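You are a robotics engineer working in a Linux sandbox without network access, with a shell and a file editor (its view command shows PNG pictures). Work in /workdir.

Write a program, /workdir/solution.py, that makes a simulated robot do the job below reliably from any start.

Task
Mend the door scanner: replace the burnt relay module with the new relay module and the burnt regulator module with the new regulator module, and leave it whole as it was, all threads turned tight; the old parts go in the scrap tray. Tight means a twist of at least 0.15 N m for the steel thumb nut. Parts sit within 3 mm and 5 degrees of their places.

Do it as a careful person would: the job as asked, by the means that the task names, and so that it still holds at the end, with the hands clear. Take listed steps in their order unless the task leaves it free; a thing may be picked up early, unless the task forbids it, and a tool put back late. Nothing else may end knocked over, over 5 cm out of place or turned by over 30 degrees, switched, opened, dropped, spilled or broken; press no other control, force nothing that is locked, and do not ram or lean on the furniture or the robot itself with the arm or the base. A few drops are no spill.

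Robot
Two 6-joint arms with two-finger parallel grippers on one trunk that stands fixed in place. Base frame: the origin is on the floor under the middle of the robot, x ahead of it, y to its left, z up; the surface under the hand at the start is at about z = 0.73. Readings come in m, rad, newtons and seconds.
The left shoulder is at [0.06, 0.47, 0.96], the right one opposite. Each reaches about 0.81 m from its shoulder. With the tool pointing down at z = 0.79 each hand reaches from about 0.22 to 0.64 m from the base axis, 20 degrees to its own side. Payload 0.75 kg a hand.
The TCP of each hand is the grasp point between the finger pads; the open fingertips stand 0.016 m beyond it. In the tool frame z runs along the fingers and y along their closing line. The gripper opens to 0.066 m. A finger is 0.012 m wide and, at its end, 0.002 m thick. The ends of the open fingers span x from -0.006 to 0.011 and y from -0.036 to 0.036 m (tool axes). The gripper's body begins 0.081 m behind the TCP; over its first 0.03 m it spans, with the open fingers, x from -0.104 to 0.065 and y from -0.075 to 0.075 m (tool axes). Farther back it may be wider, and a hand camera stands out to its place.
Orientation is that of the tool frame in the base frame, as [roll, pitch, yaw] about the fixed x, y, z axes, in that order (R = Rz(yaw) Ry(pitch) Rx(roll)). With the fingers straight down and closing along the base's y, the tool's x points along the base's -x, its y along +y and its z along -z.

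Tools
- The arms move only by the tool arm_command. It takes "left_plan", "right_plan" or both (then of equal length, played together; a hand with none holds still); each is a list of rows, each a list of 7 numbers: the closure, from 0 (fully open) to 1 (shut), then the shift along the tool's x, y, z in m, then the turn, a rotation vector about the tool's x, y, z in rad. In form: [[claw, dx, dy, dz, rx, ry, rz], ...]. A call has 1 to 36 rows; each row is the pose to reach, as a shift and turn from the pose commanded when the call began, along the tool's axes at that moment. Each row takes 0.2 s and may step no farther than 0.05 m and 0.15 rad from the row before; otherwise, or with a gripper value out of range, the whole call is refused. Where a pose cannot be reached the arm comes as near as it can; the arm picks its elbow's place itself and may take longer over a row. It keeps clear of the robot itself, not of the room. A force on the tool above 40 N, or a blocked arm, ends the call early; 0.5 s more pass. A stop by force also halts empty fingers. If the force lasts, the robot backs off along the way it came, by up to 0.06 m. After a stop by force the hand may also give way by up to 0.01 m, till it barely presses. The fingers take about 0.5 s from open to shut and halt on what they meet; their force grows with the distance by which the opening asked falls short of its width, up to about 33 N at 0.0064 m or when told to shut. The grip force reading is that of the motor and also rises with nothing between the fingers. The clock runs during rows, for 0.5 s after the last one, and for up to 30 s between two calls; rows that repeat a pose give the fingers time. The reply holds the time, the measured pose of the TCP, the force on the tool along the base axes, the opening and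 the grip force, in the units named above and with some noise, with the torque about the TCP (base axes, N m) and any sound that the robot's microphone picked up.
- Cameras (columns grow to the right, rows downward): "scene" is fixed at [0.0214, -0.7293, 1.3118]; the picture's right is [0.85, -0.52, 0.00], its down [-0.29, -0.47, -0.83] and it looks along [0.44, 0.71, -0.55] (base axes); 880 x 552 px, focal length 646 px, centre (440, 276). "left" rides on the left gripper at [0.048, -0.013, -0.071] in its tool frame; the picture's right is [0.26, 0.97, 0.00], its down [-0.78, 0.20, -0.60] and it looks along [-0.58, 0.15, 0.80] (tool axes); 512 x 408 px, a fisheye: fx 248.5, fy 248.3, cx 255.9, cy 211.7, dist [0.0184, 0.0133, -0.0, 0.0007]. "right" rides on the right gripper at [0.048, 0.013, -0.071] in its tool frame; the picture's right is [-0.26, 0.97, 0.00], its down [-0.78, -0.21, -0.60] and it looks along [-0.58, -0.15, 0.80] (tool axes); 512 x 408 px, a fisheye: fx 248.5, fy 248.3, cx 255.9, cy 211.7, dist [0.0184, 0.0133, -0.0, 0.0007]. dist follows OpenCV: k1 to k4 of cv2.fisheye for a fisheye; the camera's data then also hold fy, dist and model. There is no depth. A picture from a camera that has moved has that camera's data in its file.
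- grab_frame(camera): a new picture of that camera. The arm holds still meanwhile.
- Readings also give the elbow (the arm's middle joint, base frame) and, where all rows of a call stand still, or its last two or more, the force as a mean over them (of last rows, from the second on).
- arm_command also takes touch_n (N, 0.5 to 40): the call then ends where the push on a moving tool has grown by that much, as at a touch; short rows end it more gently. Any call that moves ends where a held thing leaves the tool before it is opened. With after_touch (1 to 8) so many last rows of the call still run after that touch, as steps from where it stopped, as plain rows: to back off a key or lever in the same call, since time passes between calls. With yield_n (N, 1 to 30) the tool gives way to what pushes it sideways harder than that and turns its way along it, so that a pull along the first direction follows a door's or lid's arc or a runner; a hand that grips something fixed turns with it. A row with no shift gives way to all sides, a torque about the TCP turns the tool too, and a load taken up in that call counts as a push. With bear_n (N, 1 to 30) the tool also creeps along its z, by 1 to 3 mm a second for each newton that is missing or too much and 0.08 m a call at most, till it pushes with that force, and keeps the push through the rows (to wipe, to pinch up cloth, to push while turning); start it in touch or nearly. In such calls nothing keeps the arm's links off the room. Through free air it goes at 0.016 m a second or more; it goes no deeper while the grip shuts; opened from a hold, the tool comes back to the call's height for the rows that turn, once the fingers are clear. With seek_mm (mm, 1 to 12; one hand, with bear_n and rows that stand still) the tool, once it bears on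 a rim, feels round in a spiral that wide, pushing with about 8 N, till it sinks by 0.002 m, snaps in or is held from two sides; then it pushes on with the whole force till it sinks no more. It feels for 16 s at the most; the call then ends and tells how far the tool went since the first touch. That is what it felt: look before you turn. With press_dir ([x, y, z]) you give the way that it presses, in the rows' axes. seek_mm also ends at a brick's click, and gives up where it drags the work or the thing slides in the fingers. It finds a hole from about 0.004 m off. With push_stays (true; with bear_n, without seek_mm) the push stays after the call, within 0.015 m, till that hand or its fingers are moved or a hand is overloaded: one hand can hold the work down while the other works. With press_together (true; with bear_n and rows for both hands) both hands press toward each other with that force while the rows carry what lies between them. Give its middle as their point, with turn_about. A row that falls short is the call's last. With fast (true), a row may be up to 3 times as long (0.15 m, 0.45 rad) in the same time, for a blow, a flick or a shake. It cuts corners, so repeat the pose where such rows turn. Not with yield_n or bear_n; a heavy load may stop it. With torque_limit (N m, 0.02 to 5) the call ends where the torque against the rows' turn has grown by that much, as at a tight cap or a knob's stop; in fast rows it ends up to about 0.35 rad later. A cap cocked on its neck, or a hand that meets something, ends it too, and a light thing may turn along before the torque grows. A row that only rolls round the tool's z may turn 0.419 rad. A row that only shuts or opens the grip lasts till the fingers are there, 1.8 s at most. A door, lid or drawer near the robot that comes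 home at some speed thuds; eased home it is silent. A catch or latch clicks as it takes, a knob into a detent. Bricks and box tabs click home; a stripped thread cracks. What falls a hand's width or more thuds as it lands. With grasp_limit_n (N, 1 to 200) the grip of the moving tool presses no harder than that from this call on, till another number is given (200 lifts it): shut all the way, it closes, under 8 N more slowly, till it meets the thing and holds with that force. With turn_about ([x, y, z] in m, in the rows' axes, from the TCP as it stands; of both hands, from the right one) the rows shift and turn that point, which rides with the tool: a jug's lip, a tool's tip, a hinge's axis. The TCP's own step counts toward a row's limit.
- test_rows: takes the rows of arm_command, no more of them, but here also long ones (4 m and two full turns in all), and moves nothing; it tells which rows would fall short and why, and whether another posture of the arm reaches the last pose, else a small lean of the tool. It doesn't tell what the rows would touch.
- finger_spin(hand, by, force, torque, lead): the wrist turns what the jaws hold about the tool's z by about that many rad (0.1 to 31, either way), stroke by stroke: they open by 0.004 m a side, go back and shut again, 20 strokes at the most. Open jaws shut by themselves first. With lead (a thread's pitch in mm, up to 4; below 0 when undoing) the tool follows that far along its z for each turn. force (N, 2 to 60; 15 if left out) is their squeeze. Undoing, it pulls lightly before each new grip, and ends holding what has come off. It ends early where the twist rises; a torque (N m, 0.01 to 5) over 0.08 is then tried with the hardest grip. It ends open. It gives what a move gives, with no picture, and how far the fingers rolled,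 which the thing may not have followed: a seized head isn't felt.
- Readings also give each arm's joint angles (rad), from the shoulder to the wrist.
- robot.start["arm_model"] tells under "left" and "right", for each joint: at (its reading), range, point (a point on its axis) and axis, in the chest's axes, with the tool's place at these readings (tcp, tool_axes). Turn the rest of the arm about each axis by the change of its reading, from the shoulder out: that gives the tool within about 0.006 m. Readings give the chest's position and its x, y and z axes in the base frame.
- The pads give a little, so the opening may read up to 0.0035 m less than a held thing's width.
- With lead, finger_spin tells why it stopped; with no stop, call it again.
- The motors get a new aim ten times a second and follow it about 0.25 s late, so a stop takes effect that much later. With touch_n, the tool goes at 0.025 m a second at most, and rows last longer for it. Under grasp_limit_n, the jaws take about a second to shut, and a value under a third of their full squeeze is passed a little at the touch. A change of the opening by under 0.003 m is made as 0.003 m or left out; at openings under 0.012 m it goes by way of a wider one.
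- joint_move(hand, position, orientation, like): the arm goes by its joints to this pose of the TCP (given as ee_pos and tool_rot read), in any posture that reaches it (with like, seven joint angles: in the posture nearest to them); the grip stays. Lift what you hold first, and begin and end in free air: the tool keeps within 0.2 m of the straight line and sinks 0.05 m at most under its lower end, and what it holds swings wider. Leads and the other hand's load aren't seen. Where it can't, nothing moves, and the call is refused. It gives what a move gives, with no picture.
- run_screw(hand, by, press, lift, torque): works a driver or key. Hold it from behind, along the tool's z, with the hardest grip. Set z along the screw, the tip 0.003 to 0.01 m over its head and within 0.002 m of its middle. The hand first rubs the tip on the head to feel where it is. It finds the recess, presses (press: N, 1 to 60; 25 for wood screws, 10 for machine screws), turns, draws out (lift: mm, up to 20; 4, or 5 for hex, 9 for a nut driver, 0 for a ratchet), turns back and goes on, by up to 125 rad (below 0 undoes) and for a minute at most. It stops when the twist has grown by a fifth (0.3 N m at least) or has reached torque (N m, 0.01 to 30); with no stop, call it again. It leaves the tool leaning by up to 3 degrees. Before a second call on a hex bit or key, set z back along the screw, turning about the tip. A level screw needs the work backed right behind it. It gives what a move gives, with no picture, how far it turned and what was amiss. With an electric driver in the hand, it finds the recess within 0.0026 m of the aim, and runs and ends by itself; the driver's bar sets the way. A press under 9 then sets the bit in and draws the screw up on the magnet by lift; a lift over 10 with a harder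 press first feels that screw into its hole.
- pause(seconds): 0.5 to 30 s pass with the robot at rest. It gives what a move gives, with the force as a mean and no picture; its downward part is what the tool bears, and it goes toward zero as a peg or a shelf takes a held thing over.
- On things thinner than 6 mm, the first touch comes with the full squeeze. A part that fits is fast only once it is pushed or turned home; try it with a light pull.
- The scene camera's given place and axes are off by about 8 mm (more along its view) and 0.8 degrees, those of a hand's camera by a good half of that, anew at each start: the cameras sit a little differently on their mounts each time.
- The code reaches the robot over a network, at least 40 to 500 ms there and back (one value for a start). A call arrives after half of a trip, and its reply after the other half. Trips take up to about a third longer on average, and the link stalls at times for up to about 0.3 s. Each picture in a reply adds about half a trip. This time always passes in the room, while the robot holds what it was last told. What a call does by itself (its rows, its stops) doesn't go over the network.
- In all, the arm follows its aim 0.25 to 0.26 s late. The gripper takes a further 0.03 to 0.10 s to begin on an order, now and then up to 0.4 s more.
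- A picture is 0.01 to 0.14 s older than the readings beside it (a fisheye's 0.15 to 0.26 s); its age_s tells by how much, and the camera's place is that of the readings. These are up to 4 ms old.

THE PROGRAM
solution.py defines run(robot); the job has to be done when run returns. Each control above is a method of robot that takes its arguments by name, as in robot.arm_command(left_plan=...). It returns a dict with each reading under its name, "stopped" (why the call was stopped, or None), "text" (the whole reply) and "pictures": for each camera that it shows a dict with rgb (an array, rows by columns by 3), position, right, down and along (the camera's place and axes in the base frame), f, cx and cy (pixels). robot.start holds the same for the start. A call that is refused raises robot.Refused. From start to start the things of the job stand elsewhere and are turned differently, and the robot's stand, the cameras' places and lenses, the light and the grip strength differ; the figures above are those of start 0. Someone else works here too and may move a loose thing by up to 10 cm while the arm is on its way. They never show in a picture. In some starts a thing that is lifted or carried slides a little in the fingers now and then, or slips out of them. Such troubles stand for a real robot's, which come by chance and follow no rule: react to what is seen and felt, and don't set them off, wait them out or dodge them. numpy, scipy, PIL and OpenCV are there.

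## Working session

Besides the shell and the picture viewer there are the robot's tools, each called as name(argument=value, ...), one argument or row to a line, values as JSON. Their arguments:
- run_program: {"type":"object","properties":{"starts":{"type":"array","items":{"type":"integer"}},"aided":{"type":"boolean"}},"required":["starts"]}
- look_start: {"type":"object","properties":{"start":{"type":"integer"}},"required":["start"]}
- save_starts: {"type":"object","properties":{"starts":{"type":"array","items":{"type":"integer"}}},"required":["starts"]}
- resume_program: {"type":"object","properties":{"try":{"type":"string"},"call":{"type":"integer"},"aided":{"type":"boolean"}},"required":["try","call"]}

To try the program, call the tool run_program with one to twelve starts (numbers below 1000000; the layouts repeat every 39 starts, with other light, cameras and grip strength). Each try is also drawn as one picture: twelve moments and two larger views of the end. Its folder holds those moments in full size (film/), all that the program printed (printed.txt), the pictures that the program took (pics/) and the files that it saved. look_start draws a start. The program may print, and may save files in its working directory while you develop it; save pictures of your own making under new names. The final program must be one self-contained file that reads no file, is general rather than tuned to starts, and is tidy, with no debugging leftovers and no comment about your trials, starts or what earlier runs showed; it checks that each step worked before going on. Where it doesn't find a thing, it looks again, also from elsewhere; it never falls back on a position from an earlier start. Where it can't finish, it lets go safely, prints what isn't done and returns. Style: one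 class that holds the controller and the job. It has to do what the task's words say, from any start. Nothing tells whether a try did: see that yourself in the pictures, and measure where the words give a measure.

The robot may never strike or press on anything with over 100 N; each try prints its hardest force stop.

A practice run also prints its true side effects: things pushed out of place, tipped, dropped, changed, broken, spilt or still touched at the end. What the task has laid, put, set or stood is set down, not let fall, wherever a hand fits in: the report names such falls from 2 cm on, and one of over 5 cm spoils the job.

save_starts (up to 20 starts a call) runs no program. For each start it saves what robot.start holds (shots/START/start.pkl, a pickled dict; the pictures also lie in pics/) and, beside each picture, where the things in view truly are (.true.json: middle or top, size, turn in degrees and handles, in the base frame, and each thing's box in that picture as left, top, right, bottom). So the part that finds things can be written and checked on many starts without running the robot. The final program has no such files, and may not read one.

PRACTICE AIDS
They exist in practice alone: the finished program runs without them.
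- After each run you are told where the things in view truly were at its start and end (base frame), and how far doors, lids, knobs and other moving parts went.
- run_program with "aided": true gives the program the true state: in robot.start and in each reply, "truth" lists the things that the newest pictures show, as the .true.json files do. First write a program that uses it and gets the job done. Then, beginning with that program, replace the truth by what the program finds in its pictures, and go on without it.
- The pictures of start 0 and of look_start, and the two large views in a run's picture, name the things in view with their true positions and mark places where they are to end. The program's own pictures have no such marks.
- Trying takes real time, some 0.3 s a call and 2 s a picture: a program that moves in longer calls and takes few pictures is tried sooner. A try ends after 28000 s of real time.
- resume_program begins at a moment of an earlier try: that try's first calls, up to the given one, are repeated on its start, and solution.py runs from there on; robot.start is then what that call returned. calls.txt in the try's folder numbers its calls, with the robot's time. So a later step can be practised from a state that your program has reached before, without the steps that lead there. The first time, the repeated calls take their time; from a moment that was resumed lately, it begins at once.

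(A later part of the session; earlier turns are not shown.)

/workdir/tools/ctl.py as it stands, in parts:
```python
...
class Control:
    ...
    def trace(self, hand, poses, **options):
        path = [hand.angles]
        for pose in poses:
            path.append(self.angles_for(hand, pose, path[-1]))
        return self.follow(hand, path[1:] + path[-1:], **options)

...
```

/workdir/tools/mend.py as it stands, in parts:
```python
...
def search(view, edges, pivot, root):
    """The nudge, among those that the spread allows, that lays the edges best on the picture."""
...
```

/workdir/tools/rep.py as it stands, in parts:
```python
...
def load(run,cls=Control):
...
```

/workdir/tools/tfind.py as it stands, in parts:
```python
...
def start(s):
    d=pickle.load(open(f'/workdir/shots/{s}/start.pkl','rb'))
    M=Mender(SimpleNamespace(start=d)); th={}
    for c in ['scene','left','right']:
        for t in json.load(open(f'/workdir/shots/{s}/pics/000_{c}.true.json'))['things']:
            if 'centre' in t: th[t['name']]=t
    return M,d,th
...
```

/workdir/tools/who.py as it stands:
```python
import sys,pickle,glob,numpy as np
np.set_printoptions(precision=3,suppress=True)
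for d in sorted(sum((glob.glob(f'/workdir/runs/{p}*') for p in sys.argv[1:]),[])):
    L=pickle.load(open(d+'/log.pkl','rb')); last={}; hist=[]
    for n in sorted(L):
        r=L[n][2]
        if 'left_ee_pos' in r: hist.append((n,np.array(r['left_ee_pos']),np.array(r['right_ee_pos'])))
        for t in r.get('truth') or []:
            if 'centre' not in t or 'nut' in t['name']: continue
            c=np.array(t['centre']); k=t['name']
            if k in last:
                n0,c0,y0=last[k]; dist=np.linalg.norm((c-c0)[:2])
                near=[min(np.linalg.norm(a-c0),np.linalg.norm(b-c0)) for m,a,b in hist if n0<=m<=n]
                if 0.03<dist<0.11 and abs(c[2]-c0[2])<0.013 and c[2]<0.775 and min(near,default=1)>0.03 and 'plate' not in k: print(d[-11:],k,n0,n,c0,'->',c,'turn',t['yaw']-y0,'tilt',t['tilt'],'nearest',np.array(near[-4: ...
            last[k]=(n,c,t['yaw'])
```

View /workdir/view/m1.png

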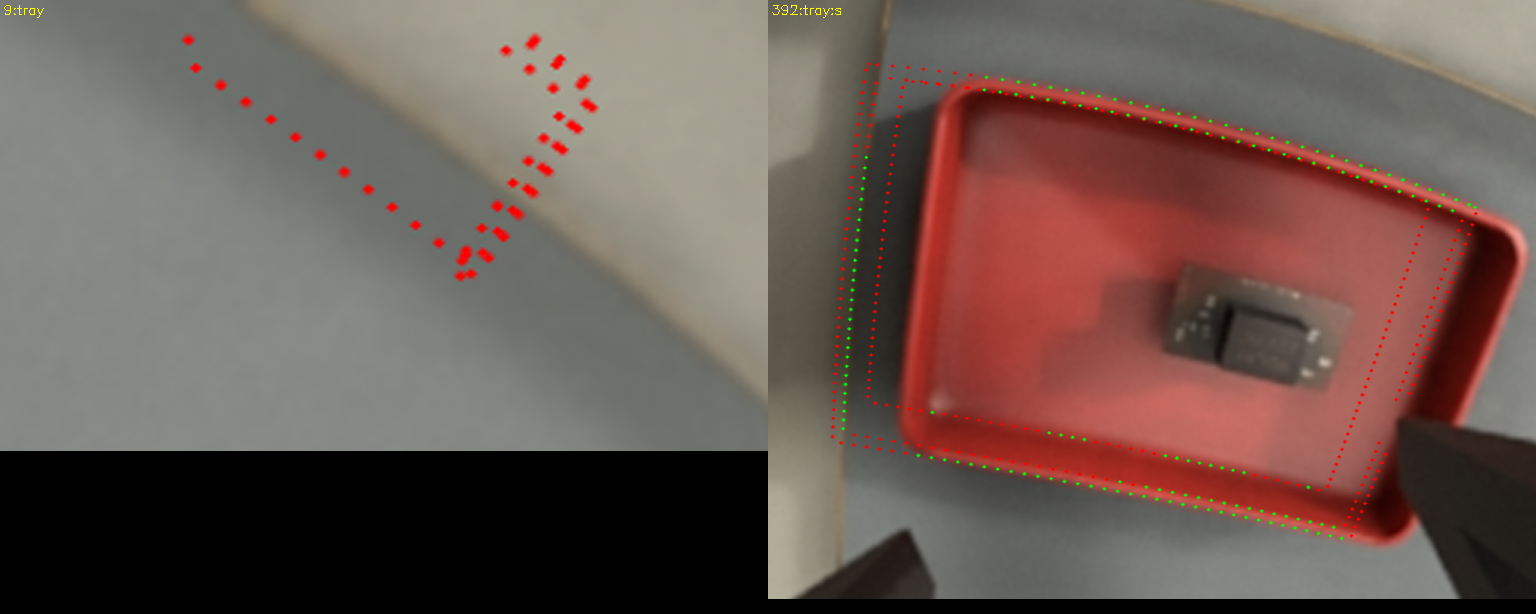

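```bash
cd /workdir; sed -i "s/if 'centre' not in t or 'nut'/if 'yaw' not in t or 'centre' not in t or 'nut'/" tools/who.py; python3 tools/who.py 025 027 028; python3 - <<'E'
import pickle,numpy as np
s=pickle.load(open('/workdir/shots/0/start.pkl','rb'))
for h in ('left','right'): print(h,s['arm_model'][h]['range'],np.round(s['arm_model'][h]['point'],3).tolist(),np.round(s['arm_model'][h]['axis'],2).tolist(),s['arm_model'][h]['at'])
E
```

```text
/025_start0 new regulator module 46 47 [0.328 0.154 0.753] -> [0.38  0.234 0.752] turn 15.0 tilt 100 nearest [0.074]
/025_start4 new regulator module 593 594 [ 0.391 -0.024  0.763] -> [ 0.425 -0.015  0.763] turn 16.0 tilt 0 nearest [0.101 0.252]
/025_start4 module clamp 672 673 [0.431 0.021 0.766] -> [0.521 0.029 0.768] turn -5.0 tilt 111 nearest [0.087 0.207]
/025_start4 new relay module 672 673 [0.428 0.048 0.763] -> [0.516 0.057 0.771] turn -5.0 tilt 111 nearest [0.093 0.19 ]
/025_start4 new regulator module 672 673 [ 0.436 -0.008  0.763] -> [0.519 0.    0.771] turn -5.0 tilt 111 nearest [0.096 0.228]
/025_start4 coil board 690 691 [0.533 0.026 0.775] -> [0.501 0.024 0.773] turn -2.0 tilt 106 nearest [0.121 0.129]
/027_start1 new relay module 23 24 [0.325 0.13  0.753] -> [0.343 0.074 0.753] turn 25.0 tilt 0 nearest [0.241 0.074]
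/027_start3 scanner cover 564 565 [ 0.497 -0.108  0.768] -> [ 0.48  -0.013  0.768] turn 1.0 tilt 0 nearest [0.145 0.078]
/027_start5 new relay module 792 793 [0.372 0.032 0.764] -> [0.415 0.068 0.765] turn 1.0 tilt 1 nearest [0.043 0.056]
/027_start5 new regulator module 792 793 [ 0.37  -0.025  0.764] -> [0.415 0.011 0.765] turn 1.0 tilt 1 nearest [0.04  0.084]
/027_start6 new relay module 149 150 [0.466 0.191 0.753] -> [0.444 0.263 0.753] turn -329.0 tilt 0 nearest [0.142]
/027_start6 new relay module 772 773 [0.37  0.03  0.764] -> [0.468 0.065 0.774] turn 0.0 tilt 0 nearest [0.039 0.108]
/027_start6 new regulator module 772 773 [ 0.369 -0.027  0.764] -> [0.467 0.008 0.774] turn 0.0 tilt 0 nearest [0.051 0.13 ]
/027_start8 new relay module 792 793 [0.376 0.034 0.766] -> [0.47  0.061 0.774] turn 3.0 tilt 0 nearest [0.049 0.1  ]
/027_start8 new regulator module 792 793 [ 0.372 -0.023  0.766] -> [0.469 0.004 0.774] turn 3.0 tilt 0 nearest [0.041 0.115]
028_start10 scanner cover 530 531 [0.496 0.104 0.768] -> [0.512 0.007 0.768] turn 1.0 tilt 0 nearest [0.146 0.073]
028_start11 new relay module 257 258 [0.418 0.171 0.753] -> [0.45  0.242 0.753] turn -14.0 tilt 0 nearest [0.14]
028_start11 new relay module 703 704 [0.364 0.033 0.765] -> [0.418 0.011 0.772] turn 2.0 tilt 1 nearest [0.047 0.089]
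028_start11 new regulator module 703 704 [ 0.362 -0.024  0.766] -> [ 0.418 -0.046  0.772] turn 2.0 tilt 1 nearest [0.039 0.07 ]
028_start12 new relay module 836 837 [0.358 0.03  0.764] -> [ 0.411 -0.033  0.764] turn 0.0 tilt 1 nearest [0.041 0.109]
028_start12 new regulator module 836 837 [ 0.358 -0.027  0.765] -> [ 0.411 -0.09   0.764] turn 0.0 tilt 1 nearest [0.042 0.07 ]
028_start15 new regulator module 388 389 [0.29  0.267 0.753] -> [0.281 0.17  0.753] turn 14.0 tilt 0 nearest [0.069]
028_start15 new relay module 721 722 [0.367 0.033 0.766] -> [0.415 0.064 0.77 ] turn -4.0 tilt 1 nearest [0.044 0.06 ]
028_start15 new regulator module 721 722 [ 0.371 -0.024  0.766] -> [0.415 0.007 0.769] turn -4.0 tilt 1 nearest [0.038 0.079]
028_start19 new relay module 797 798 [0.371 0.033 0.764] -> [0.469 0.067 0.773] turn 3.0 tilt 0 nearest [0.041 0.106]
028_start19 new regulator module 797 798 [ 0.368 -0.024  0.764] -> [0.469 0.01  0.773] turn 3.0 tilt 0 nearest [0.044 0.127]
left [[-3.05433, 3.05433], [-1.81514, 1.22173], [0.0, 0.0], [0.03491, 3.10669], [-3.05433, 3.05433], [-1.8326, 2.19911], [-3.05433, 3.05433]] [[0.06, 0.47, -0.048], [0.06, 0.47, 0.0], [0.06, 0.47, 0.0], [0.139, 0.327, 0.259], [0.234, 0.155, 0.292], [0.282, 0.068, 0.308], [0.281, 0.07, 0.203]] [[0.0, 0.0, -1.0], [0.88, 0.48, 0.0], [0.0, 0.0, 0.0], [0.88, 0.48, 0.0], [-0.48, 0.86, -0.16], [0.88, 0.48, 0.0], [0.01, -0.02, 1.0]] [1.06675, 0.36582, 0.0, 1.04039, -0.00017, 1.75336, 1.06168]
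right [[-3.05433, 3.05433], [-1.81514, 1.22173], [0.0, 0.0], [0.03491, 3.10669], [-3.05433, 3.05433], [-1.8326, 2.19911], [-3.05433, 3.05433]] [[0.06, -0.47, -0.048], [0.06, -0.47, 0.0], [0.06, -0.47, 0.0], [0.122, -0.441, 0.298], [0.303, -0.358, 0.282], [0.394, -0.316, 0.275], [0.392, -0.317, 0.17]] [[0.0, 0.0, 1.0], [-0.42, 0.91, 0.0], [0.0, 0.0, 0.0], [-0.42, 0.91, 0.0], [0.91, 0.42, -0.08], [-0.42, 0.91, -0.0], [-0.01, -0.01, -1.0]] [0.43162, 0.03019, 0.0, 1.61844, 0.0, 1.50796, 0.42848]
```

```bash
cd /workdir; cat > tools/slides.py <<'E'
import sys,re,glob,numpy as np
for d in sorted(sum((glob.glob(f'/workdir/runs/{p}*') for p in sys.argv[1:]),[])):
    held=None
    for l in open(d+'/trace.txt'):
        m=re.search(r'(set_down|slip_on|wiggle_in) (left|right) ([a-z ]+?)( \(| $)',l)
        if m: held=m[3]
        if 'release' in l or 'STEP' in l: held=None
        m=re.search(r'see [lr] ([a-z ]+): (ok|NO) ([\d.]+) d\[(.*?)\]\[(.*?)\]',l)
        if m and m[1]==held:
            a=np.array(m[4].split(),float); b=np.array(m[5].split(),float)
            if (np.linalg.norm(a)>2.6 or np.linalg.norm(b)>3) and m[2]=='ok': print(d[-11:],re.sub(' +',' ',l.strip())[:150])
E
python3 tools/slides.py 027 028
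```

```text
/027_start1 #747 see r right nut: ok 0.42 d[0.2 0.2 0.4][-0.1 -3.8 -0.1] (374.0,-166.8,86.0|0.1,t4.1) err[4.5 8.2 1. ] dyaw 165.1 tilt 2
/027_start3 #235 see r right nut: ok 0.37 d[0.3 0.8 0.2][ 2.5 -3.3 -0.1] (375.6,-168.8,84.0|41.2,t4.2) err[-0.8 0.8 0.1] dyaw 172.2 tilt 0
/027_start6 #234 see r right nut: ok 0.54 d[ 0.4 -0.2 1.8][ 1.4 -2.7 -0. ] (480.2,-263.6,84.5|25.6,t3.1) err[-2.1 1.1 1.5] dyaw 165.6 tilt 1
/027_start7 #306 see r cover: ok 0.8 d[-0.1 -3.1 -1.9][-4.3 0. -0.2] (494.7,-103.4,83.4|-0.3,t3.9) err[-2.2 -0.5 0.4] dyaw -0.3 tilt 4
/027_start7 #514 see r clamp: ok 0.49 d[0.3 2.4 3.3][2.8 0.1 0.7] (370.1,-0.0,96.8|3.2,t2.9) err[-2. 1. -3.8] dyaw 0.2 tilt 8
/027_start7 #549 see r clamp: ok 0.68 d[-0.4 2. 2.8][ 0.2 -0.2 -0.7] (371.4,0.6,71.5|1.8,t0.2) err[-1.6 0.7 0. ] dyaw -0.2 tilt 5
028_start12 #35 see r scanner: ok 0.81 d[ -0.2 -10. -16.7][0.2 0.2 0.2] (389.7,-20.8,-0.1|-0.6,t0.4) err[ 3.5 -2.7 -0.6] dyaw -1.6 tilt 0
028_start22 #129 see l left nut: ok 0.7 d[-1.9 1.3 -3.6][ 0.9 0.7 -0. ] (406.1,173.8,80.3|-40.7,t1.4) err[-3.8 0.7 3.3] dyaw 67.3 tilt 3
028_start24 #611 see l left nut: ok 0.36 d[ 0.9 -1.9 -0.9][-16.2 -5.7 -0.1] (375.5,65.2,87.8|109.5,t16.9) err[-1.2 2.1 -2.5] dyaw 118.5 tilt 175
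```

```bash
cd /workdir && ls && wc -l src/*.py tools/*.py && cat src/1_geo.py
```

```text
backup
build.sh
dev.sh
pics
runs
shots
solution.py
src
start0
tools
view
   361 src/1_geo.py
   164 src/2_arm.py
   310 src/3_ctl.py
   479 src/4_job.py
   317 tools/ctl.py
    50 tools/dbg.py
    42 tools/dev.py
    85 tools/devrun.py
    38 tools/dims.py
    50 tools/ex.py
    63 tools/fingerba.py
   265 tools/geo.py
     8 tools/jl.py
    29 tools/kin.py
    17 tools/lagan.py
  1314 tools/mend.py
    15 tools/mont.py
    22 tools/parts.py
    29 tools/refine.py
    17 tools/rep.py
    48 tools/rp.py
    11 tools/slides.py
    16 tools/stats.py
    20 tools/stiff.py
    10 tools/summ.py
    14 tools/t1.py
    15 tools/t2.py
    23 tools/t3.py
    20 tools/tfind.py
    21 tools/tfind2.py
     7 tools/tr.py
     8 tools/truths.py
    33 tools/vis.py
    15 tools/who.py
  3936 total
"""Mend the door scanner: swap its two burnt modules for the new ones and close it up again.

The arms are soft and their readings are off, so all fine work goes by the hand cameras: models of the parts are
fitted to the edges in each picture, and one Kalman filter keeps the parts' poses together with the arms' errors.
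A hand's pose is that of the point midway between its fingertips.
"""
from itertools import product
from types import SimpleNamespace

import cv2
import numpy as np
from scipy.linalg import block_diag
from scipy.spatial.transform import Rotation

MM = 0.001
UP = np.array([0.0, 0.0, 1.0])
DOWN = np.diag([-1.0, 1.0, -1.0])
BOARD_TOP = 0.741
BOARD_COLOUR = (110, 125, 140)


# Poses

def turn(vector):
    return Rotation.from_rotvec(vector).as_matrix()


def turn_of(matrix):
    return Rotation.from_matrix(matrix[:3, :3]).as_rotvec()


def yaw_of(pose):
    return np.arctan2(pose[1, 0] - pose[0, 1], pose[0, 0] + pose[1, 1])


def frame(place=(0, 0, 0), axes=np.eye(3)):
    pose = np.eye(4)
    pose[:3, :3], pose[:3, 3] = axes, place
    return pose


def standing(place, yaw=0.0, height=BOARD_TOP):
    return frame((place[0], place[1], height), turn(yaw * UP))


def inverse(pose):
    return frame(-pose[:3, :3].T @ pose[:3, 3], pose[:3, :3].T)


def apply(pose, points):
    return np.asarray(points) @ pose[:3, :3].T + pose[:3, 3]


def unit(vectors):
    return vectors / (np.linalg.norm(vectors, axis=-1, keepdims=True) + 1e-12)


def nudge(step, pivot):
    """The motion that turns by step[3:] about the pivot and shifts by step[:3]."""
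    axes = turn(step[3:])
    return frame(pivot + step[:3] - axes @ pivot, axes)


def moved(pose, shift, twist=(0, 0, 0)):
    return nudge(np.r_[shift, twist], pose[:3, 3]) @ pose


def raised(pose, height):
    return moved(pose, height * UP)


def difference(goal, pose):
    """The shift and turn, in the outer frame's axes, that lead from a pose to a goal."""
    return np.r_[goal[:3, 3] - pose[:3, 3], turn_of(goal[:3, :3] @ pose[:3, :3].T)]


def spiral(count, gap):
    """Level shifts that begin with none and spread evenly outward."""
    numbers = np.arange(count)
    return gap * np.sqrt(numbers)[:, None] * np.c_[np.cos(2.4 * numbers), np.sin(2.4 * numbers), 0 * numbers]


def carried(lever):
    """What turns a nudge about one point into the same nudge about a point this far from it."""
    return np.block([[np.eye(3), np.cross(np.eye(3), lever).T], [np.zeros((3, 3)), np.eye(3)]])


# Shapes. A solid is a row: round or not, middle, half sizes, colour, and the weight of its edges in a fit, which is
# negative for bare metal, whose brightness can't be foretold. A body is a pair of solids and their pose.

def block(x, y, across, along, foot, top, colour=(0, 0, 0), weight=1):
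    return [0, *(MM * np.array([x, y, (foot + top) / 2, across / 2, along / 2, (top - foot) / 2])), *colour, weight]


def disc(x, y, diameter, foot, top, colour, weight=1):
    return [1, *block(x, y, diameter, diameter, foot, top, colour, weight)[1:]]


def bounds(bodies):
    """The lowest and the highest corner of the upright box round bodies."""
    signs = np.array(list(product((-1, 1), repeat=3)))[:, None]
    points = np.vstack([apply(pose, solids[:, 1:4] + signs * solids[:, 4:7]).reshape(-1, 3) for solids, pose in bodies])
    return points.min(0), points.max(0)


def gap_between(box, other):
    return np.maximum(other[0] - box[1], box[0] - other[1])[..., :2].max(-1)


def cast(eye, directions, bodies):
    """Depth, colour and face number of what rays meet first among bodies."""
    count = len(directions)
    depth, colour, face = np.full(count, np.inf), np.full((count, 3), BOARD_COLOUR, float), np.full(count, -1)
    for number, (solids, pose) in enumerate(bodies):
        origin = (apply(inverse(pose), eye) - solids[:, 1:4])[None]
        way = (directions @ pose[:3, :3] + 1e-12)[:, None]
        middle, half = -origin / way, solids[:, 4:7] / np.abs(way)
        near, far = middle - half, middle + half
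        discs = solids[:, 0] == 1
        flat = (way[..., :2] ** 2).sum(-1)
        closest = -(origin[:, discs, :2] * way[..., :2]).sum(-1) / flat
        chord = closest ** 2 - ((origin[:, discs, :2] ** 2).sum(-1) - solids[discs, 4] ** 2) / flat
        chord = np.where(chord > 0, np.sqrt(np.abs(chord)), -1)
        near[:, discs, :2], far[:, discs, :2] = (closest - chord)[..., None], (closest + chord)[..., None]
        enter = near.max(-1)
        enter[(enter > far.min(-1)) | (enter < 0)] = np.inf
        first, each = enter.argmin(1), np.arange(count)
        side, nearer = near[each, first].argmax(-1), enter[each, first] < depth
        depth[nearer] = enter[each, first][nearer]
        colour[nearer] = (solids[first, 7:10] * np.where(side == 2, 1, 0.7)[:, None])[nearer]
        face[nearer] = (1000 * number + 3 * first + side)[nearer]
    return depth, colour, face


def outline(solids, eye, spacing):
    """Points, tangents and solid numbers along the edges of solids, as seen from an eye in their frame."""
    points, tangents, owners = [], [], []
    for number, solid in enumerate(solids):
        middle, half = solid[1:4], solid[4:7]
        step = spacing * np.linalg.norm(middle - eye)
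        levels = (1, -1) if half[2] > 0.3 * MM else (1,)
        lines = []
        if solid[0]:
            angle = np.linspace(0, 2 * np.pi, max(10, int(2 * np.pi * half[0] / step)), endpoint=False)
            ring = np.c_[np.cos(angle), np.sin(angle), 0 * angle]
            for level in levels:
                points.append(middle + half * (ring + level * UP))
                tangents.append(np.cross(UP, ring))
            towards = eye - middle
            spread = np.arccos(half[0] / max(half[0], np.hypot(*towards[:2])))
            for angle in np.arctan2(towards[1], towards[0]) + np.array([-spread, spread]):
                lines.append(([np.cos(angle), np.sin(angle), 0], 2))
        else:
            for a in (-1, 1):
                lines += [([0, a, level], 0) for level in levels] + [([a, 0, level], 1) for level in levels]
                lines += [([a, b, 0], 2) for b in (-1, 1)]
        for corner, axis in lines:
            count = min(int(2 * half[axis] / step + 0.3), 40)
            along = (np.arange(count) + 0.7) / (count + 0.4) * 2 - 1
            points.append(middle + half * (corner + along[:, None] * np.eye(3)[axis]))
            tangents.append(np.tile(np.eye(3)[axis], (count, 1)))
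        owners += [number] * (sum(map(len, points)) - len(owners))
    return np.vstack(points), np.vstack(tangents), np.array(owners, int)


# Pictures

def project(lens, points):
    """Pixels of points given in a fisheye's frame."""
    side = np.hypot(points[:, 0], points[:, 1]) + 1e-12
    angle = np.arctan2(side, points[:, 2])
    radius = angle * np.polyval([*lens["dist"][::-1], 1], angle ** 2)
    return points[:, :2] * (radius / side)[:, None] * [lens["f"], lens["fy"]] + [lens["cx"], lens["cy"]]


def rays(lens, pixels):
    """Unit rays in a fisheye's frame through pixels."""
    flat = (pixels - [lens["cx"], lens["cy"]]) / [lens["f"], lens["fy"]]
    angle = radius = np.linalg.norm(flat, axis=1) + 1e-12
    for _ in range(8):
        angle = radius / np.polyval([*lens["dist"][::-1], 1], angle ** 2)
    return np.c_[flat * (np.sin(angle) / radius)[:, None], np.cos(angle)]


def pixels_of(view, points):
    return project(view.lens, apply(inverse(view.pose), points))


def tone(rgb):
    """Log colours, with brightness counting less than hue so that shadows matter little."""
    logs = np.log(np.asarray(rgb, np.float32) + 12)
    return logs - 0.6 * logs.mean(-1, keepdims=True)


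def sample(image, pixels):
    pixels = pixels.astype(np.float32)
    return cv2.remap(image, pixels[..., 0], pixels[..., 1], cv2.INTER_LINEAR, borderMode=cv2.BORDER_REPLICATE)


def contrast(change, expected):
    """The part of a change of tone that is as expected, and the size expected; where none is, any change will do."""
    size = np.linalg.norm(expected, axis=-1)
    along = np.where(size > 0, (change * unit(expected)).sum(-1), np.linalg.norm(change, axis=-1))
    return along, np.where(size > 0, size, 0.3)


def edges_seen(view, bodies, others, spacing=0.016):
    """The bodies' edge points that the view should show, with the change of tone expected across each."""
    eye, found = view.pose[:3, 3], []
    for number, (solids, pose) in enumerate(bodies):
        point, tangent, owner = outline(solids, apply(inverse(pose), eye), spacing)
        found.append((apply(pose, point), tangent @ pose[:3, :3].T, 1000 * number + 3 * owner, solids[owner, 10]))
    points, tangents, owners, weights = map(np.concatenate, zip(*found))
    pixels = pixels_of(view, points)
    along = pixels_of(view, points + MM * tangents) - pixels
    normals, reach = unit(along[:, ::-1] * [1, -1]), np.linalg.norm(points - eye, axis=1)
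    beside = pixels + np.array([-2.2, -0.15, 0.15, 2.2])[:, None, None] * normals
    depth, colour, face = cast(eye, rays(view.lens, beside.reshape(-1, 2)) @ view.pose[:3, :3].T, bodies + others)
    depth, colour, face = depth.reshape(4, -1), colour.reshape(4, -1, 3), face.reshape(4, -1)
    own = ((face >= owners) & (face < owners + 3) & (np.abs(depth - reach) < 2 * MM))[1:3].any(0)
    change = (tone(colour[2]) - tone(colour[1])) * (weights > 0)[:, None]
    alone = np.abs(colour[[0, 3]] - colour[[1, 2]]).max((0, 2)) < 1
    size = np.where(weights < 0, 1, np.linalg.norm(change, axis=1))
    weights = np.abs(weights) * np.where(alone, 1, 0.3) * np.minimum(size / 0.4, 1) ** 2
    keep = own & (face[1] != face[2]) & (size > 0.05)
    keep &= (sample(view.clear, pixels[None])[0] > 0) & (np.linalg.norm(along, axis=1) * reach > 0.06)
    return SimpleNamespace(points=points[keep], normals=normals[keep], change=change[keep], owners=owners[keep],
                           weights=weights[keep])


def edges_of(view, bodies, others):
    """The edges of bodies that move as one among others, as a function of their motion."""
    return lambda motion: edges_seen(view, [(solids, motion @ pose) for solids, pose in bodies], others)


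def slopes(view, points, pivot):
    """Pixels of points, and how they shift with each part of a nudge."""
    pixels = pixels_of(view, points)
    shifted = [pixels_of(view, apply(nudge(step, pivot), points)) for step in 1e-5 * np.eye(6)]
    return pixels, (np.stack(shifted, -1) - pixels[..., None]) / 1e-5


def measure(view, edges, pixels, span):
    """How far along its normal each edge lies from its pixel, and how clearly it shows."""
    steps = np.arange(-span - 2, span + 2.1, 0.5)
    each = np.arange(len(pixels))
    line = pixels[:, None] + steps[:, None] * edges.normals[:, None]
    aside = edges.normals[:, None, ::-1] * [1, -1]
    profile = sum(sample(view.rgb, line + k * aside) for k in (-1, 0, 1)) / 3
    change = tone(profile[:, 4:]) - tone(profile[:, :-4])
    response, size = contrast(change, edges.change[:, None])
    match = response / (np.linalg.norm(change, axis=2) + 1e-6)
    peak = (response[:, 1:-1] >= response[:, :-2]) & (response[:, 1:-1] >= response[:, 2:])
    clarity = (np.clip(response / (0.03 + 0.35 * size), 0, 1) * np.clip(2 * match - 0.5, 0, 1))[:, 1:-1] * peak
    best = (clarity * np.exp(-0.5 * (steps[3:-3] / span) ** 2)).argmax(1)
    local = profile[each[:, None], np.clip(best[:, None] + 3 + np.arange(-5, 6), 0, len(steps) - 1)]
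    rise = np.einsum("nsc,nc->ns", np.diff(local, axis=1), unit(local[:, 8] - local[:, 2]))
    rise = np.clip(rise - 0.3 * rise.max(1, keepdims=True), 0, None) ** 2
    offset = steps[best + 3] + (rise * (np.arange(-4.5, 5) / 2)).sum(1) / (rise.sum(1) + 1e-9)
    return offset, clarity[each, best]


def search(view, edges, pivot, root):
    """The nudge, among those that the spread allows, that lays the edges best on the picture."""
    rng = np.random.default_rng(0)
    pixels, slope = slopes(view, edges.points, pivot)
    width = np.sqrt(((slope @ root) ** 2).sum((1, 2)).mean())
    best, scale = np.zeros((1, 6)), 1.0
    while width * scale > 1.2:
        blur = np.clip(width * scale / 5, 1, 3)
        tries = best[rng.integers(len(best), size=1000)] + scale * rng.normal(size=(1000, 6))
        tries[:len(best)] = best
        few = rng.permutation(len(pixels))[:200]
        smooth = cv2.GaussianBlur(view.tones, (0, 0), blur)
        spots = pixels[few] + np.tensordot(tries @ root.T, slope[few], (1, 2))
        across = (0.7 + blur) * edges.normals[few]
        response, size = contrast(sample(smooth, spots + across) - sample(smooth, spots - across), edges.change[few])
        score = np.clip(response / (0.03 + 0.5 * size), -0.2, 1) @ edges.weights[few] / edges.weights[few].sum()
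        best = tries[np.argsort(0.004 * (tries ** 2).sum(1) - score)[:15]]
        scale *= 0.55
    return root @ best[0]


def fit(view, model, pivot, root, motion=None):
    """Move a model till its edges lie on the view's picture, beginning with the given motion or with a search.

    root is a square root of the covariance of the nudge about the pivot. Returns the motion, the share of the edges
    found in place (None if they are out of sight), and the covariance that is left.
    """
    unseen = np.eye(4), None, root @ root.T
    if motion is None:
        edges = model(np.eye(4))
        if len(edges.points) < 12:
            return unseen
        motion = nudge(search(view, edges, pivot, root), pivot)
    for spans in ((4, 3, 3), (2.5, 2, 2)):
        edges, start = model(motion), inverse(motion)
        if len(edges.points) < 12:
            return unseen
        for span in spans:
            pixels, slope = slopes(view, apply(motion @ start, edges.points), apply(motion, pivot))
            offsets, found = measure(view, edges, pixels, span)
            rows = np.einsum("ni,nij->nj", edges.normals, slope) @ root
            gone = np.linalg.solve(root, np.r_[apply(motion, pivot) - pivot, turn_of(motion)])
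            step = np.zeros(6)
            for _ in range(5):
                weighted = rows.T * edges.weights * found / (1 + ((offsets - rows @ step) / (0.35 * span)) ** 2) ** 2
                normal = weighted @ rows + np.eye(6)
                step = np.linalg.solve(normal, weighted @ offsets - gone)
            motion = nudge(root @ step, apply(motion, pivot)) @ motion
    share = np.average(found * (np.abs(offsets - rows @ step) < 1), weights=edges.weights)
    return motion, share, root @ np.linalg.inv(normal) @ root.T


def resemblance(view, bodies, others):
    """The correlation between the picture's colours and those expected of bodies and what lies round them."""
    corners = pixels_of(view, np.array(list(product(*zip(*bounds(bodies))))))
    pixels = np.array(list(product(*np.linspace(corners.min(0), corners.max(0), 30).T)))
    pixels = pixels[sample(view.clear, pixels[None])[0] > 0]
    if len(pixels) < 200:
        return 0
    colours = cast(view.pose[:3, 3], rays(view.lens, pixels) @ view.pose[:3, :3].T, bodies + others)[1]
    expected, seen = (unit((tones - tones.mean(0)).ravel()) for tones in (tone(colours), sample(view.tones, pixels[None])[0]))
    return expected @ seen


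def look_alikes(view, bodies, area, count=3):
    """Poses at the spots in an area of the board that best match the bodies' colours from above."""
    low, high = bounds(bodies)
    cell, eye = np.linalg.norm(high[:2]) / 12, 50 * UP
    across = cell * np.arange(-16, 17)
    directions = unit(np.array(list(product(across, across, [0]))) - eye)
    depth, _, face = cast(eye, directions, bodies)
    height = BOARD_TOP + eye[2] - np.median(depth[face >= 0])
    xs, ys = (np.arange(first - 8 * cell, last + 8 * cell, cell) for first, last in zip(*area))
    grid = np.stack(np.meshgrid(xs, ys, [height], indexing="ij"), -1)[:, :, 0]
    pixels = pixels_of(view, grid.reshape(-1, 3)).reshape(len(xs), len(ys), 2)
    clear = sample(view.clear, pixels) > 0
    if not clear.any():
        return []
    tones = sample(cv2.GaussianBlur(view.tones, (0, 0), 0.3 * view.lens["f"] * cell / (view.pose[2, 3] - height)), pixels)
    tones = (tones - np.median(tones[clear], axis=0)) * clear[..., None]
    yaws, scores = np.arange(24) * np.pi / 12, []
    for yaw in yaws:
        _, colour, face = cast(eye, directions @ turn(yaw * UP), bodies)
        support = cv2.dilate((face >= 0).reshape(33, 33).astype(np.float32), np.ones((7, 7)))
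        support /= support.sum()
        pattern = tone(colour).reshape(33, 33, 3)
        pattern -= np.tensordot(support, pattern)
        own = np.tensordot(support, pattern ** 2).sum()
        shared = sum(cv2.filter2D(tones[..., k], -1, support * pattern[..., k]) for k in range(3))
        seen = cv2.filter2D((tones ** 2).sum(2), -1, support) - (cv2.filter2D(tones, -1, support) ** 2).sum(2)
        scores.append(shared / np.sqrt(own * (seen + 0.2 * own)))
    best, found = np.max(scores, 0) * clear, []
    while len(found) < count and best.max() > 0.2:
        spot = np.unravel_index(best.argmax(), best.shape)
        found.append(standing(grid[spot], yaws[np.argmax([score[spot] for score in scores])]))
        best[np.linalg.norm(grid - grid[spot], axis=2) < 8 * cell] = 0
    return found
```

```bash
cd /workdir && cat src/2_arm.py
```

```text
# The arms

JOINTS = [0, 1, 3, 4, 5, 6]
TIPS = frame((0.0033, 0, 0.0163))
WRIST = np.array([-0.0033, 0, -0.2163])
OPEN = 0.066
MOUNTS = {"left": frame((0.0447, -0.0128, -0.0871), turn((-0.544, -0.4188, 1.2642))),
          "right": frame((0.0447, 0.0128, -0.0871), turn((-0.4485, -0.5824, 1.7594)))}
FINGER_EDGES = MM * np.array([[(2.7, 0.1, 0.1), (-2.9, 0, -0.1)], [(-6, 0.3, -3.2), (-24.5, 5.4, -55.2)],
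                              [(13.1, 18, -39.4), (5.5, 2.8, -2.6)]])
FINGER_HULLS = [MM * np.array([(5.7, 0, 0.7), (5.7, 2, 0.7), (-5.3, 0, 0.7), (-28, 6, -66), (16, 23, -51), (16, 4, -51)]),
                MM * np.array([(x, y, z) for x, z in ((15, -40), (22, -49), (21, -62), (7, -94), (-27, -94), (-27, -66))
                               for y in (3, 30)])]
# An arm's errors: its stand (6), its joints' zeros (6), their sag (4) and its camera's mount (6)
ERROR_SPREAD = np.array([0.01] * 3 + [0.004, 0.004, 0.05] + [0.02] * 3 + [0.04] * 3 + [0.02] * 4
                        + [0.004, 0.003, 0.005] + [0.005] * 3)
WOBBLE = np.array([0.0004] * 3 + [0.003] * 3)
# By joint: N m for each rad of lag, the lag that friction causes, and how much that lag varies
STIFFNESS = np.array([80, 330, 230, 50, 100, 10])
SLACK = np.array([0.002, 0.014, 0.006, 0.002, 0.004, 0.004])
JERK = np.array([0.001, 0.002, 0.004, 0.002, 0.003, 0.003])


def forward(arm, angles):
    """The hand's pose at these joint angles, and its Jacobian."""
    motion, axes, points = np.eye(4), [], []
    for axis, point, axes_turned in zip(arm.axes, arm.points, turn(arm.axes * (angles - arm.rest)[:, None])):
        axes.append(motion[:3, :3] @ axis)
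        points.append(apply(motion, point))
        motion = motion @ frame(point - axes_turned @ point, axes_turned)
    pose = motion @ arm.tips
    return pose, np.c_[np.cross(axes, pose[:3, 3] - points), axes].T


def stretch(arm, pose):
    """The way from the shoulder to the wrist."""
    return apply(pose, WRIST) - arm.points[1]


def solve(arm, goal, angles):
    """Joint angles near the given ones that bring the hand nearest to a goal."""
    way = stretch(arm, goal)
    goal = moved(goal, unit(way) * min(0, 0.597 - np.linalg.norm(way)))
    for _ in range(40):
        pose, slope = forward(arm, angles)
        step = np.linalg.solve(slope.T @ slope + 1e-5 * np.eye(6), slope.T @ difference(goal, pose))
        angles = angles + step * min(1, 0.4 / (np.abs(step).max() + 1e-12))
        angles[2] = max(angles[2], 0.22)
        if np.abs(step).max() < 1e-5:
            break
    return angles


def true_pose(arm, angles, errors):
    """Where the hand truly is at these joint readings, given the arm's errors."""
    pose, slope = forward(arm, angles)
    lever = slope[2] + np.cross(slope[3:].T, -0.116 * pose[:3, 2])[:, 2]
    sag = np.r_[0, errors[12:16] * lever[1:5], 0]
    return nudge(errors[:6], np.array([0.45, 0, 0.78])) @ forward(arm, angles + errors[6:12] + sag)[0]


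def mount(hand, errors):
    return moved(MOUNTS[hand.name], errors[16:19], errors[19:22])


def camera_pose(picture):
    axes = np.array([picture["right"], picture["down"], picture["along"]]).T
    return frame(picture["position"], Rotation.from_matrix(axes).as_matrix())


def finger_edges(view, pose, width):
    """The fingers' outline, as a function of their motion."""
    points, tangents = [], []
    for side in (1, -1):
        for (first, last), count in zip(FINGER_EDGES * [1, side, 1] + [0, side * width / 2, 0], (5, 22, 18)):
            points.append(np.linspace(first, last, count))
            tangents.append(np.tile(side * unit(first - last), (count, 1)))
    points, tangents = np.vstack(points), np.vstack(tangents)
    along = pixels_of(view, apply(pose, points + MM * tangents)) - pixels_of(view, apply(pose, points))
    change = np.tile(tone([130, 135, 140]) - tone([45, 45, 45]), (len(points), 1))
    return lambda motion: SimpleNamespace(points=apply(motion @ pose, points), normals=unit(along[:, ::-1] * [1, -1]),
                                          change=change, weights=np.ones(len(points)))


def hand_solids(width):
    width = width / MM
    return np.array([block(0, 0, 14, width + 10, -15, 0), block(-2, 0, 30, width + 28, -35, -15),
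                     block(-3, 0, 48, width + 56, -97, -35), block(0, 0, 60, 150, -130, -97),
                     block(-23, 0, 169, 50, -130, -97)])


def grasp_at(point, yaw, lean):
    """The pose of a hand that points down at a point, turned by yaw and leaning about its closing line."""
    return frame(point + 5 * MM * abs(np.sin(lean)) * UP, turn(yaw * UP) @ turn((0, lean, 0)) @ DOWN)


# The parts, in mm. hold: where the fingertips take a part; width: the opening that then reads; seat: its place on the
# back plate; mouth: how far over its seat it first meets its studs or sockets.

def part(solids, hold=(0, 0, 0), width=0, seat=(0, 0, 0), mouth=0, weight=0):
    return dict(solids=np.array(solids, float), hold=MM * np.array(hold), width=MM * width,
                seat=frame(MM * np.array(seat)), mouth=MM * mouth, weight=weight)


def relay(board, cube, weight):
    return part([block(0, 0, 26, 48, 8, 9.6, board, weight), block(2, 0, 15.6, 20, 9.6, 23.8, cube, weight),
                 block(0, 18.5, 8.1, 5.6, 0, 8, BLACK, weight), block(0, -18.5, 13.2, 5.6, 0, 8, BLACK, weight)],
                (2, 0, 12), 14.4, (0, 28, 10), 7.8)


def regulator(board, sink, can, weight):
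    return part([block(0, 0, 24, 42, 8, 9.6, board, weight), block(2, 3, 15, 18, 9.6, 24, sink, -0.3 * weight),
                 disc(3.1, -13, 7.5, 9.6, 20.5, can, 0.5 * weight), block(0, 15.5, 15.7, 5.6, 0, 8, BLACK, weight),
                 block(0, -15.5, 5.6, 5.6, 0, 8, BLACK, weight)], (2, 3, 12), 13.7, (0, -29, 10), 7.8)


def holes(top):
    return [disc(0, y, 7, top, top + 0.1, (40, 40, 40), 2) for y in (-66, 66)]


def thumb_nut(y):
    return part([disc(0, 0, 23.3, 4.3, 14, STEEL, -0.5), disc(0, 0, 6.45, 14, 14.1, (60, 60, 60), 2),
                 disc(0, 0, 12, 0, 4.3, STEEL, 0)], (0, 0, 4), 21.6, (0, y, 60), 11)


BLACK, CHARRED, STEEL, RED, ORANGE = (25, 25, 25), (45, 42, 42), (150, 150, 155), (190, 45, 45), (220, 110, 30)
SOCKETS = ((46.5, 12.3), (9.5, 17), (-13.5, 19.9), (-44.5, 9.5))
PARTS = {
    "scanner": part([block(0, 0, 76, 196, 0, 6, (160, 170, 190)), block(0, 0, 46, 114, 6, 9.6, (20, 100, 60))]
                    + [disc(0, y, 5.2, 6, 71, STEEL, -0.3) for y in (-66, 66)]
                    + [block(0, y, across, 9, 9.6, 17.5, (45, 45, 48)) for y, across in SOCKETS],
                    (0, 0, 38), 57.2, weight=6.4),
    "burnt relay": relay((70, 45, 42), CHARRED, 0.3),
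    "burnt regulator": regulator((70, 60, 42), CHARRED, CHARRED, 0.3),
    "new relay": relay((170, 30, 35), (45, 75, 190), 1),
    "new regulator": regulator((200, 165, 40), STEEL, (70, 70, 130), 1),
    "clamp": part([block(0, 0, 18, 148, 29, 33, ORANGE), block(0, 0, 15, 90, 33, 39, ORANGE, 0.5)]
                  + [disc(0, y, 12, 0, 29, ORANGE, 0.5) for y in (-66, 66)] + holes(33), (0, 0, 28), 17.1, (0, 0, 6), 65),
    "coil board": part([block(0, 0, 44, 152, 7, 9, (35, 60, 160)), block(0, 0, 14, 24, 9, 14.2, (175, 175, 160))]
                       + [disc(0, y, 12, 0, 7, BLACK, 0) for y in (-66, 66)] + holes(9), (0, 0, 10.3), 13, (0, 0, 39), 32),
    "cover": part([block(0, 0, 58, 170, 0, 54, (215, 215, 205)), block(0, 0, 44, 90, 54, 54.1, (35, 60, 100))] + holes(54),
                  (0, 0, 39), 57.2, (0, 0, 6), 13.7),
    "left nut": thumb_nut(66),
    "right nut": thumb_nut(-66),
    "scrap tray": part([block(0, 0, 94, 144, 0, 4, RED, 0.3)] + [block(x, 0, 3, 150, 0, 28, RED) for x in (-48.5, 48.5)]
                       + [block(0, y, 100, 3, 0, 28, RED) for y in (-73.5, 73.5)]),
}
PITCH = 1 * MM
THREAD = 6 * MM
TIGHT = 0.15

# The work
AREA = np.array([[0.2, -0.55], [0.64, 0.55]])
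BOARD = np.array([[-0.165, -0.39], [0.135, 0.39]])
WORK_X = 0.375
FLAT = np.array([1, 1, 0, 0, 0, 12.0])
IN_HAND = np.array([0.002, 0.0004, 0.0015, 0.012, 0.04, 0.012])
SURE = 0.35
MARGIN = 0.012
ROLL = 2.8
LEAN = 0.45
FIRM, LIGHT = 200, 14
```

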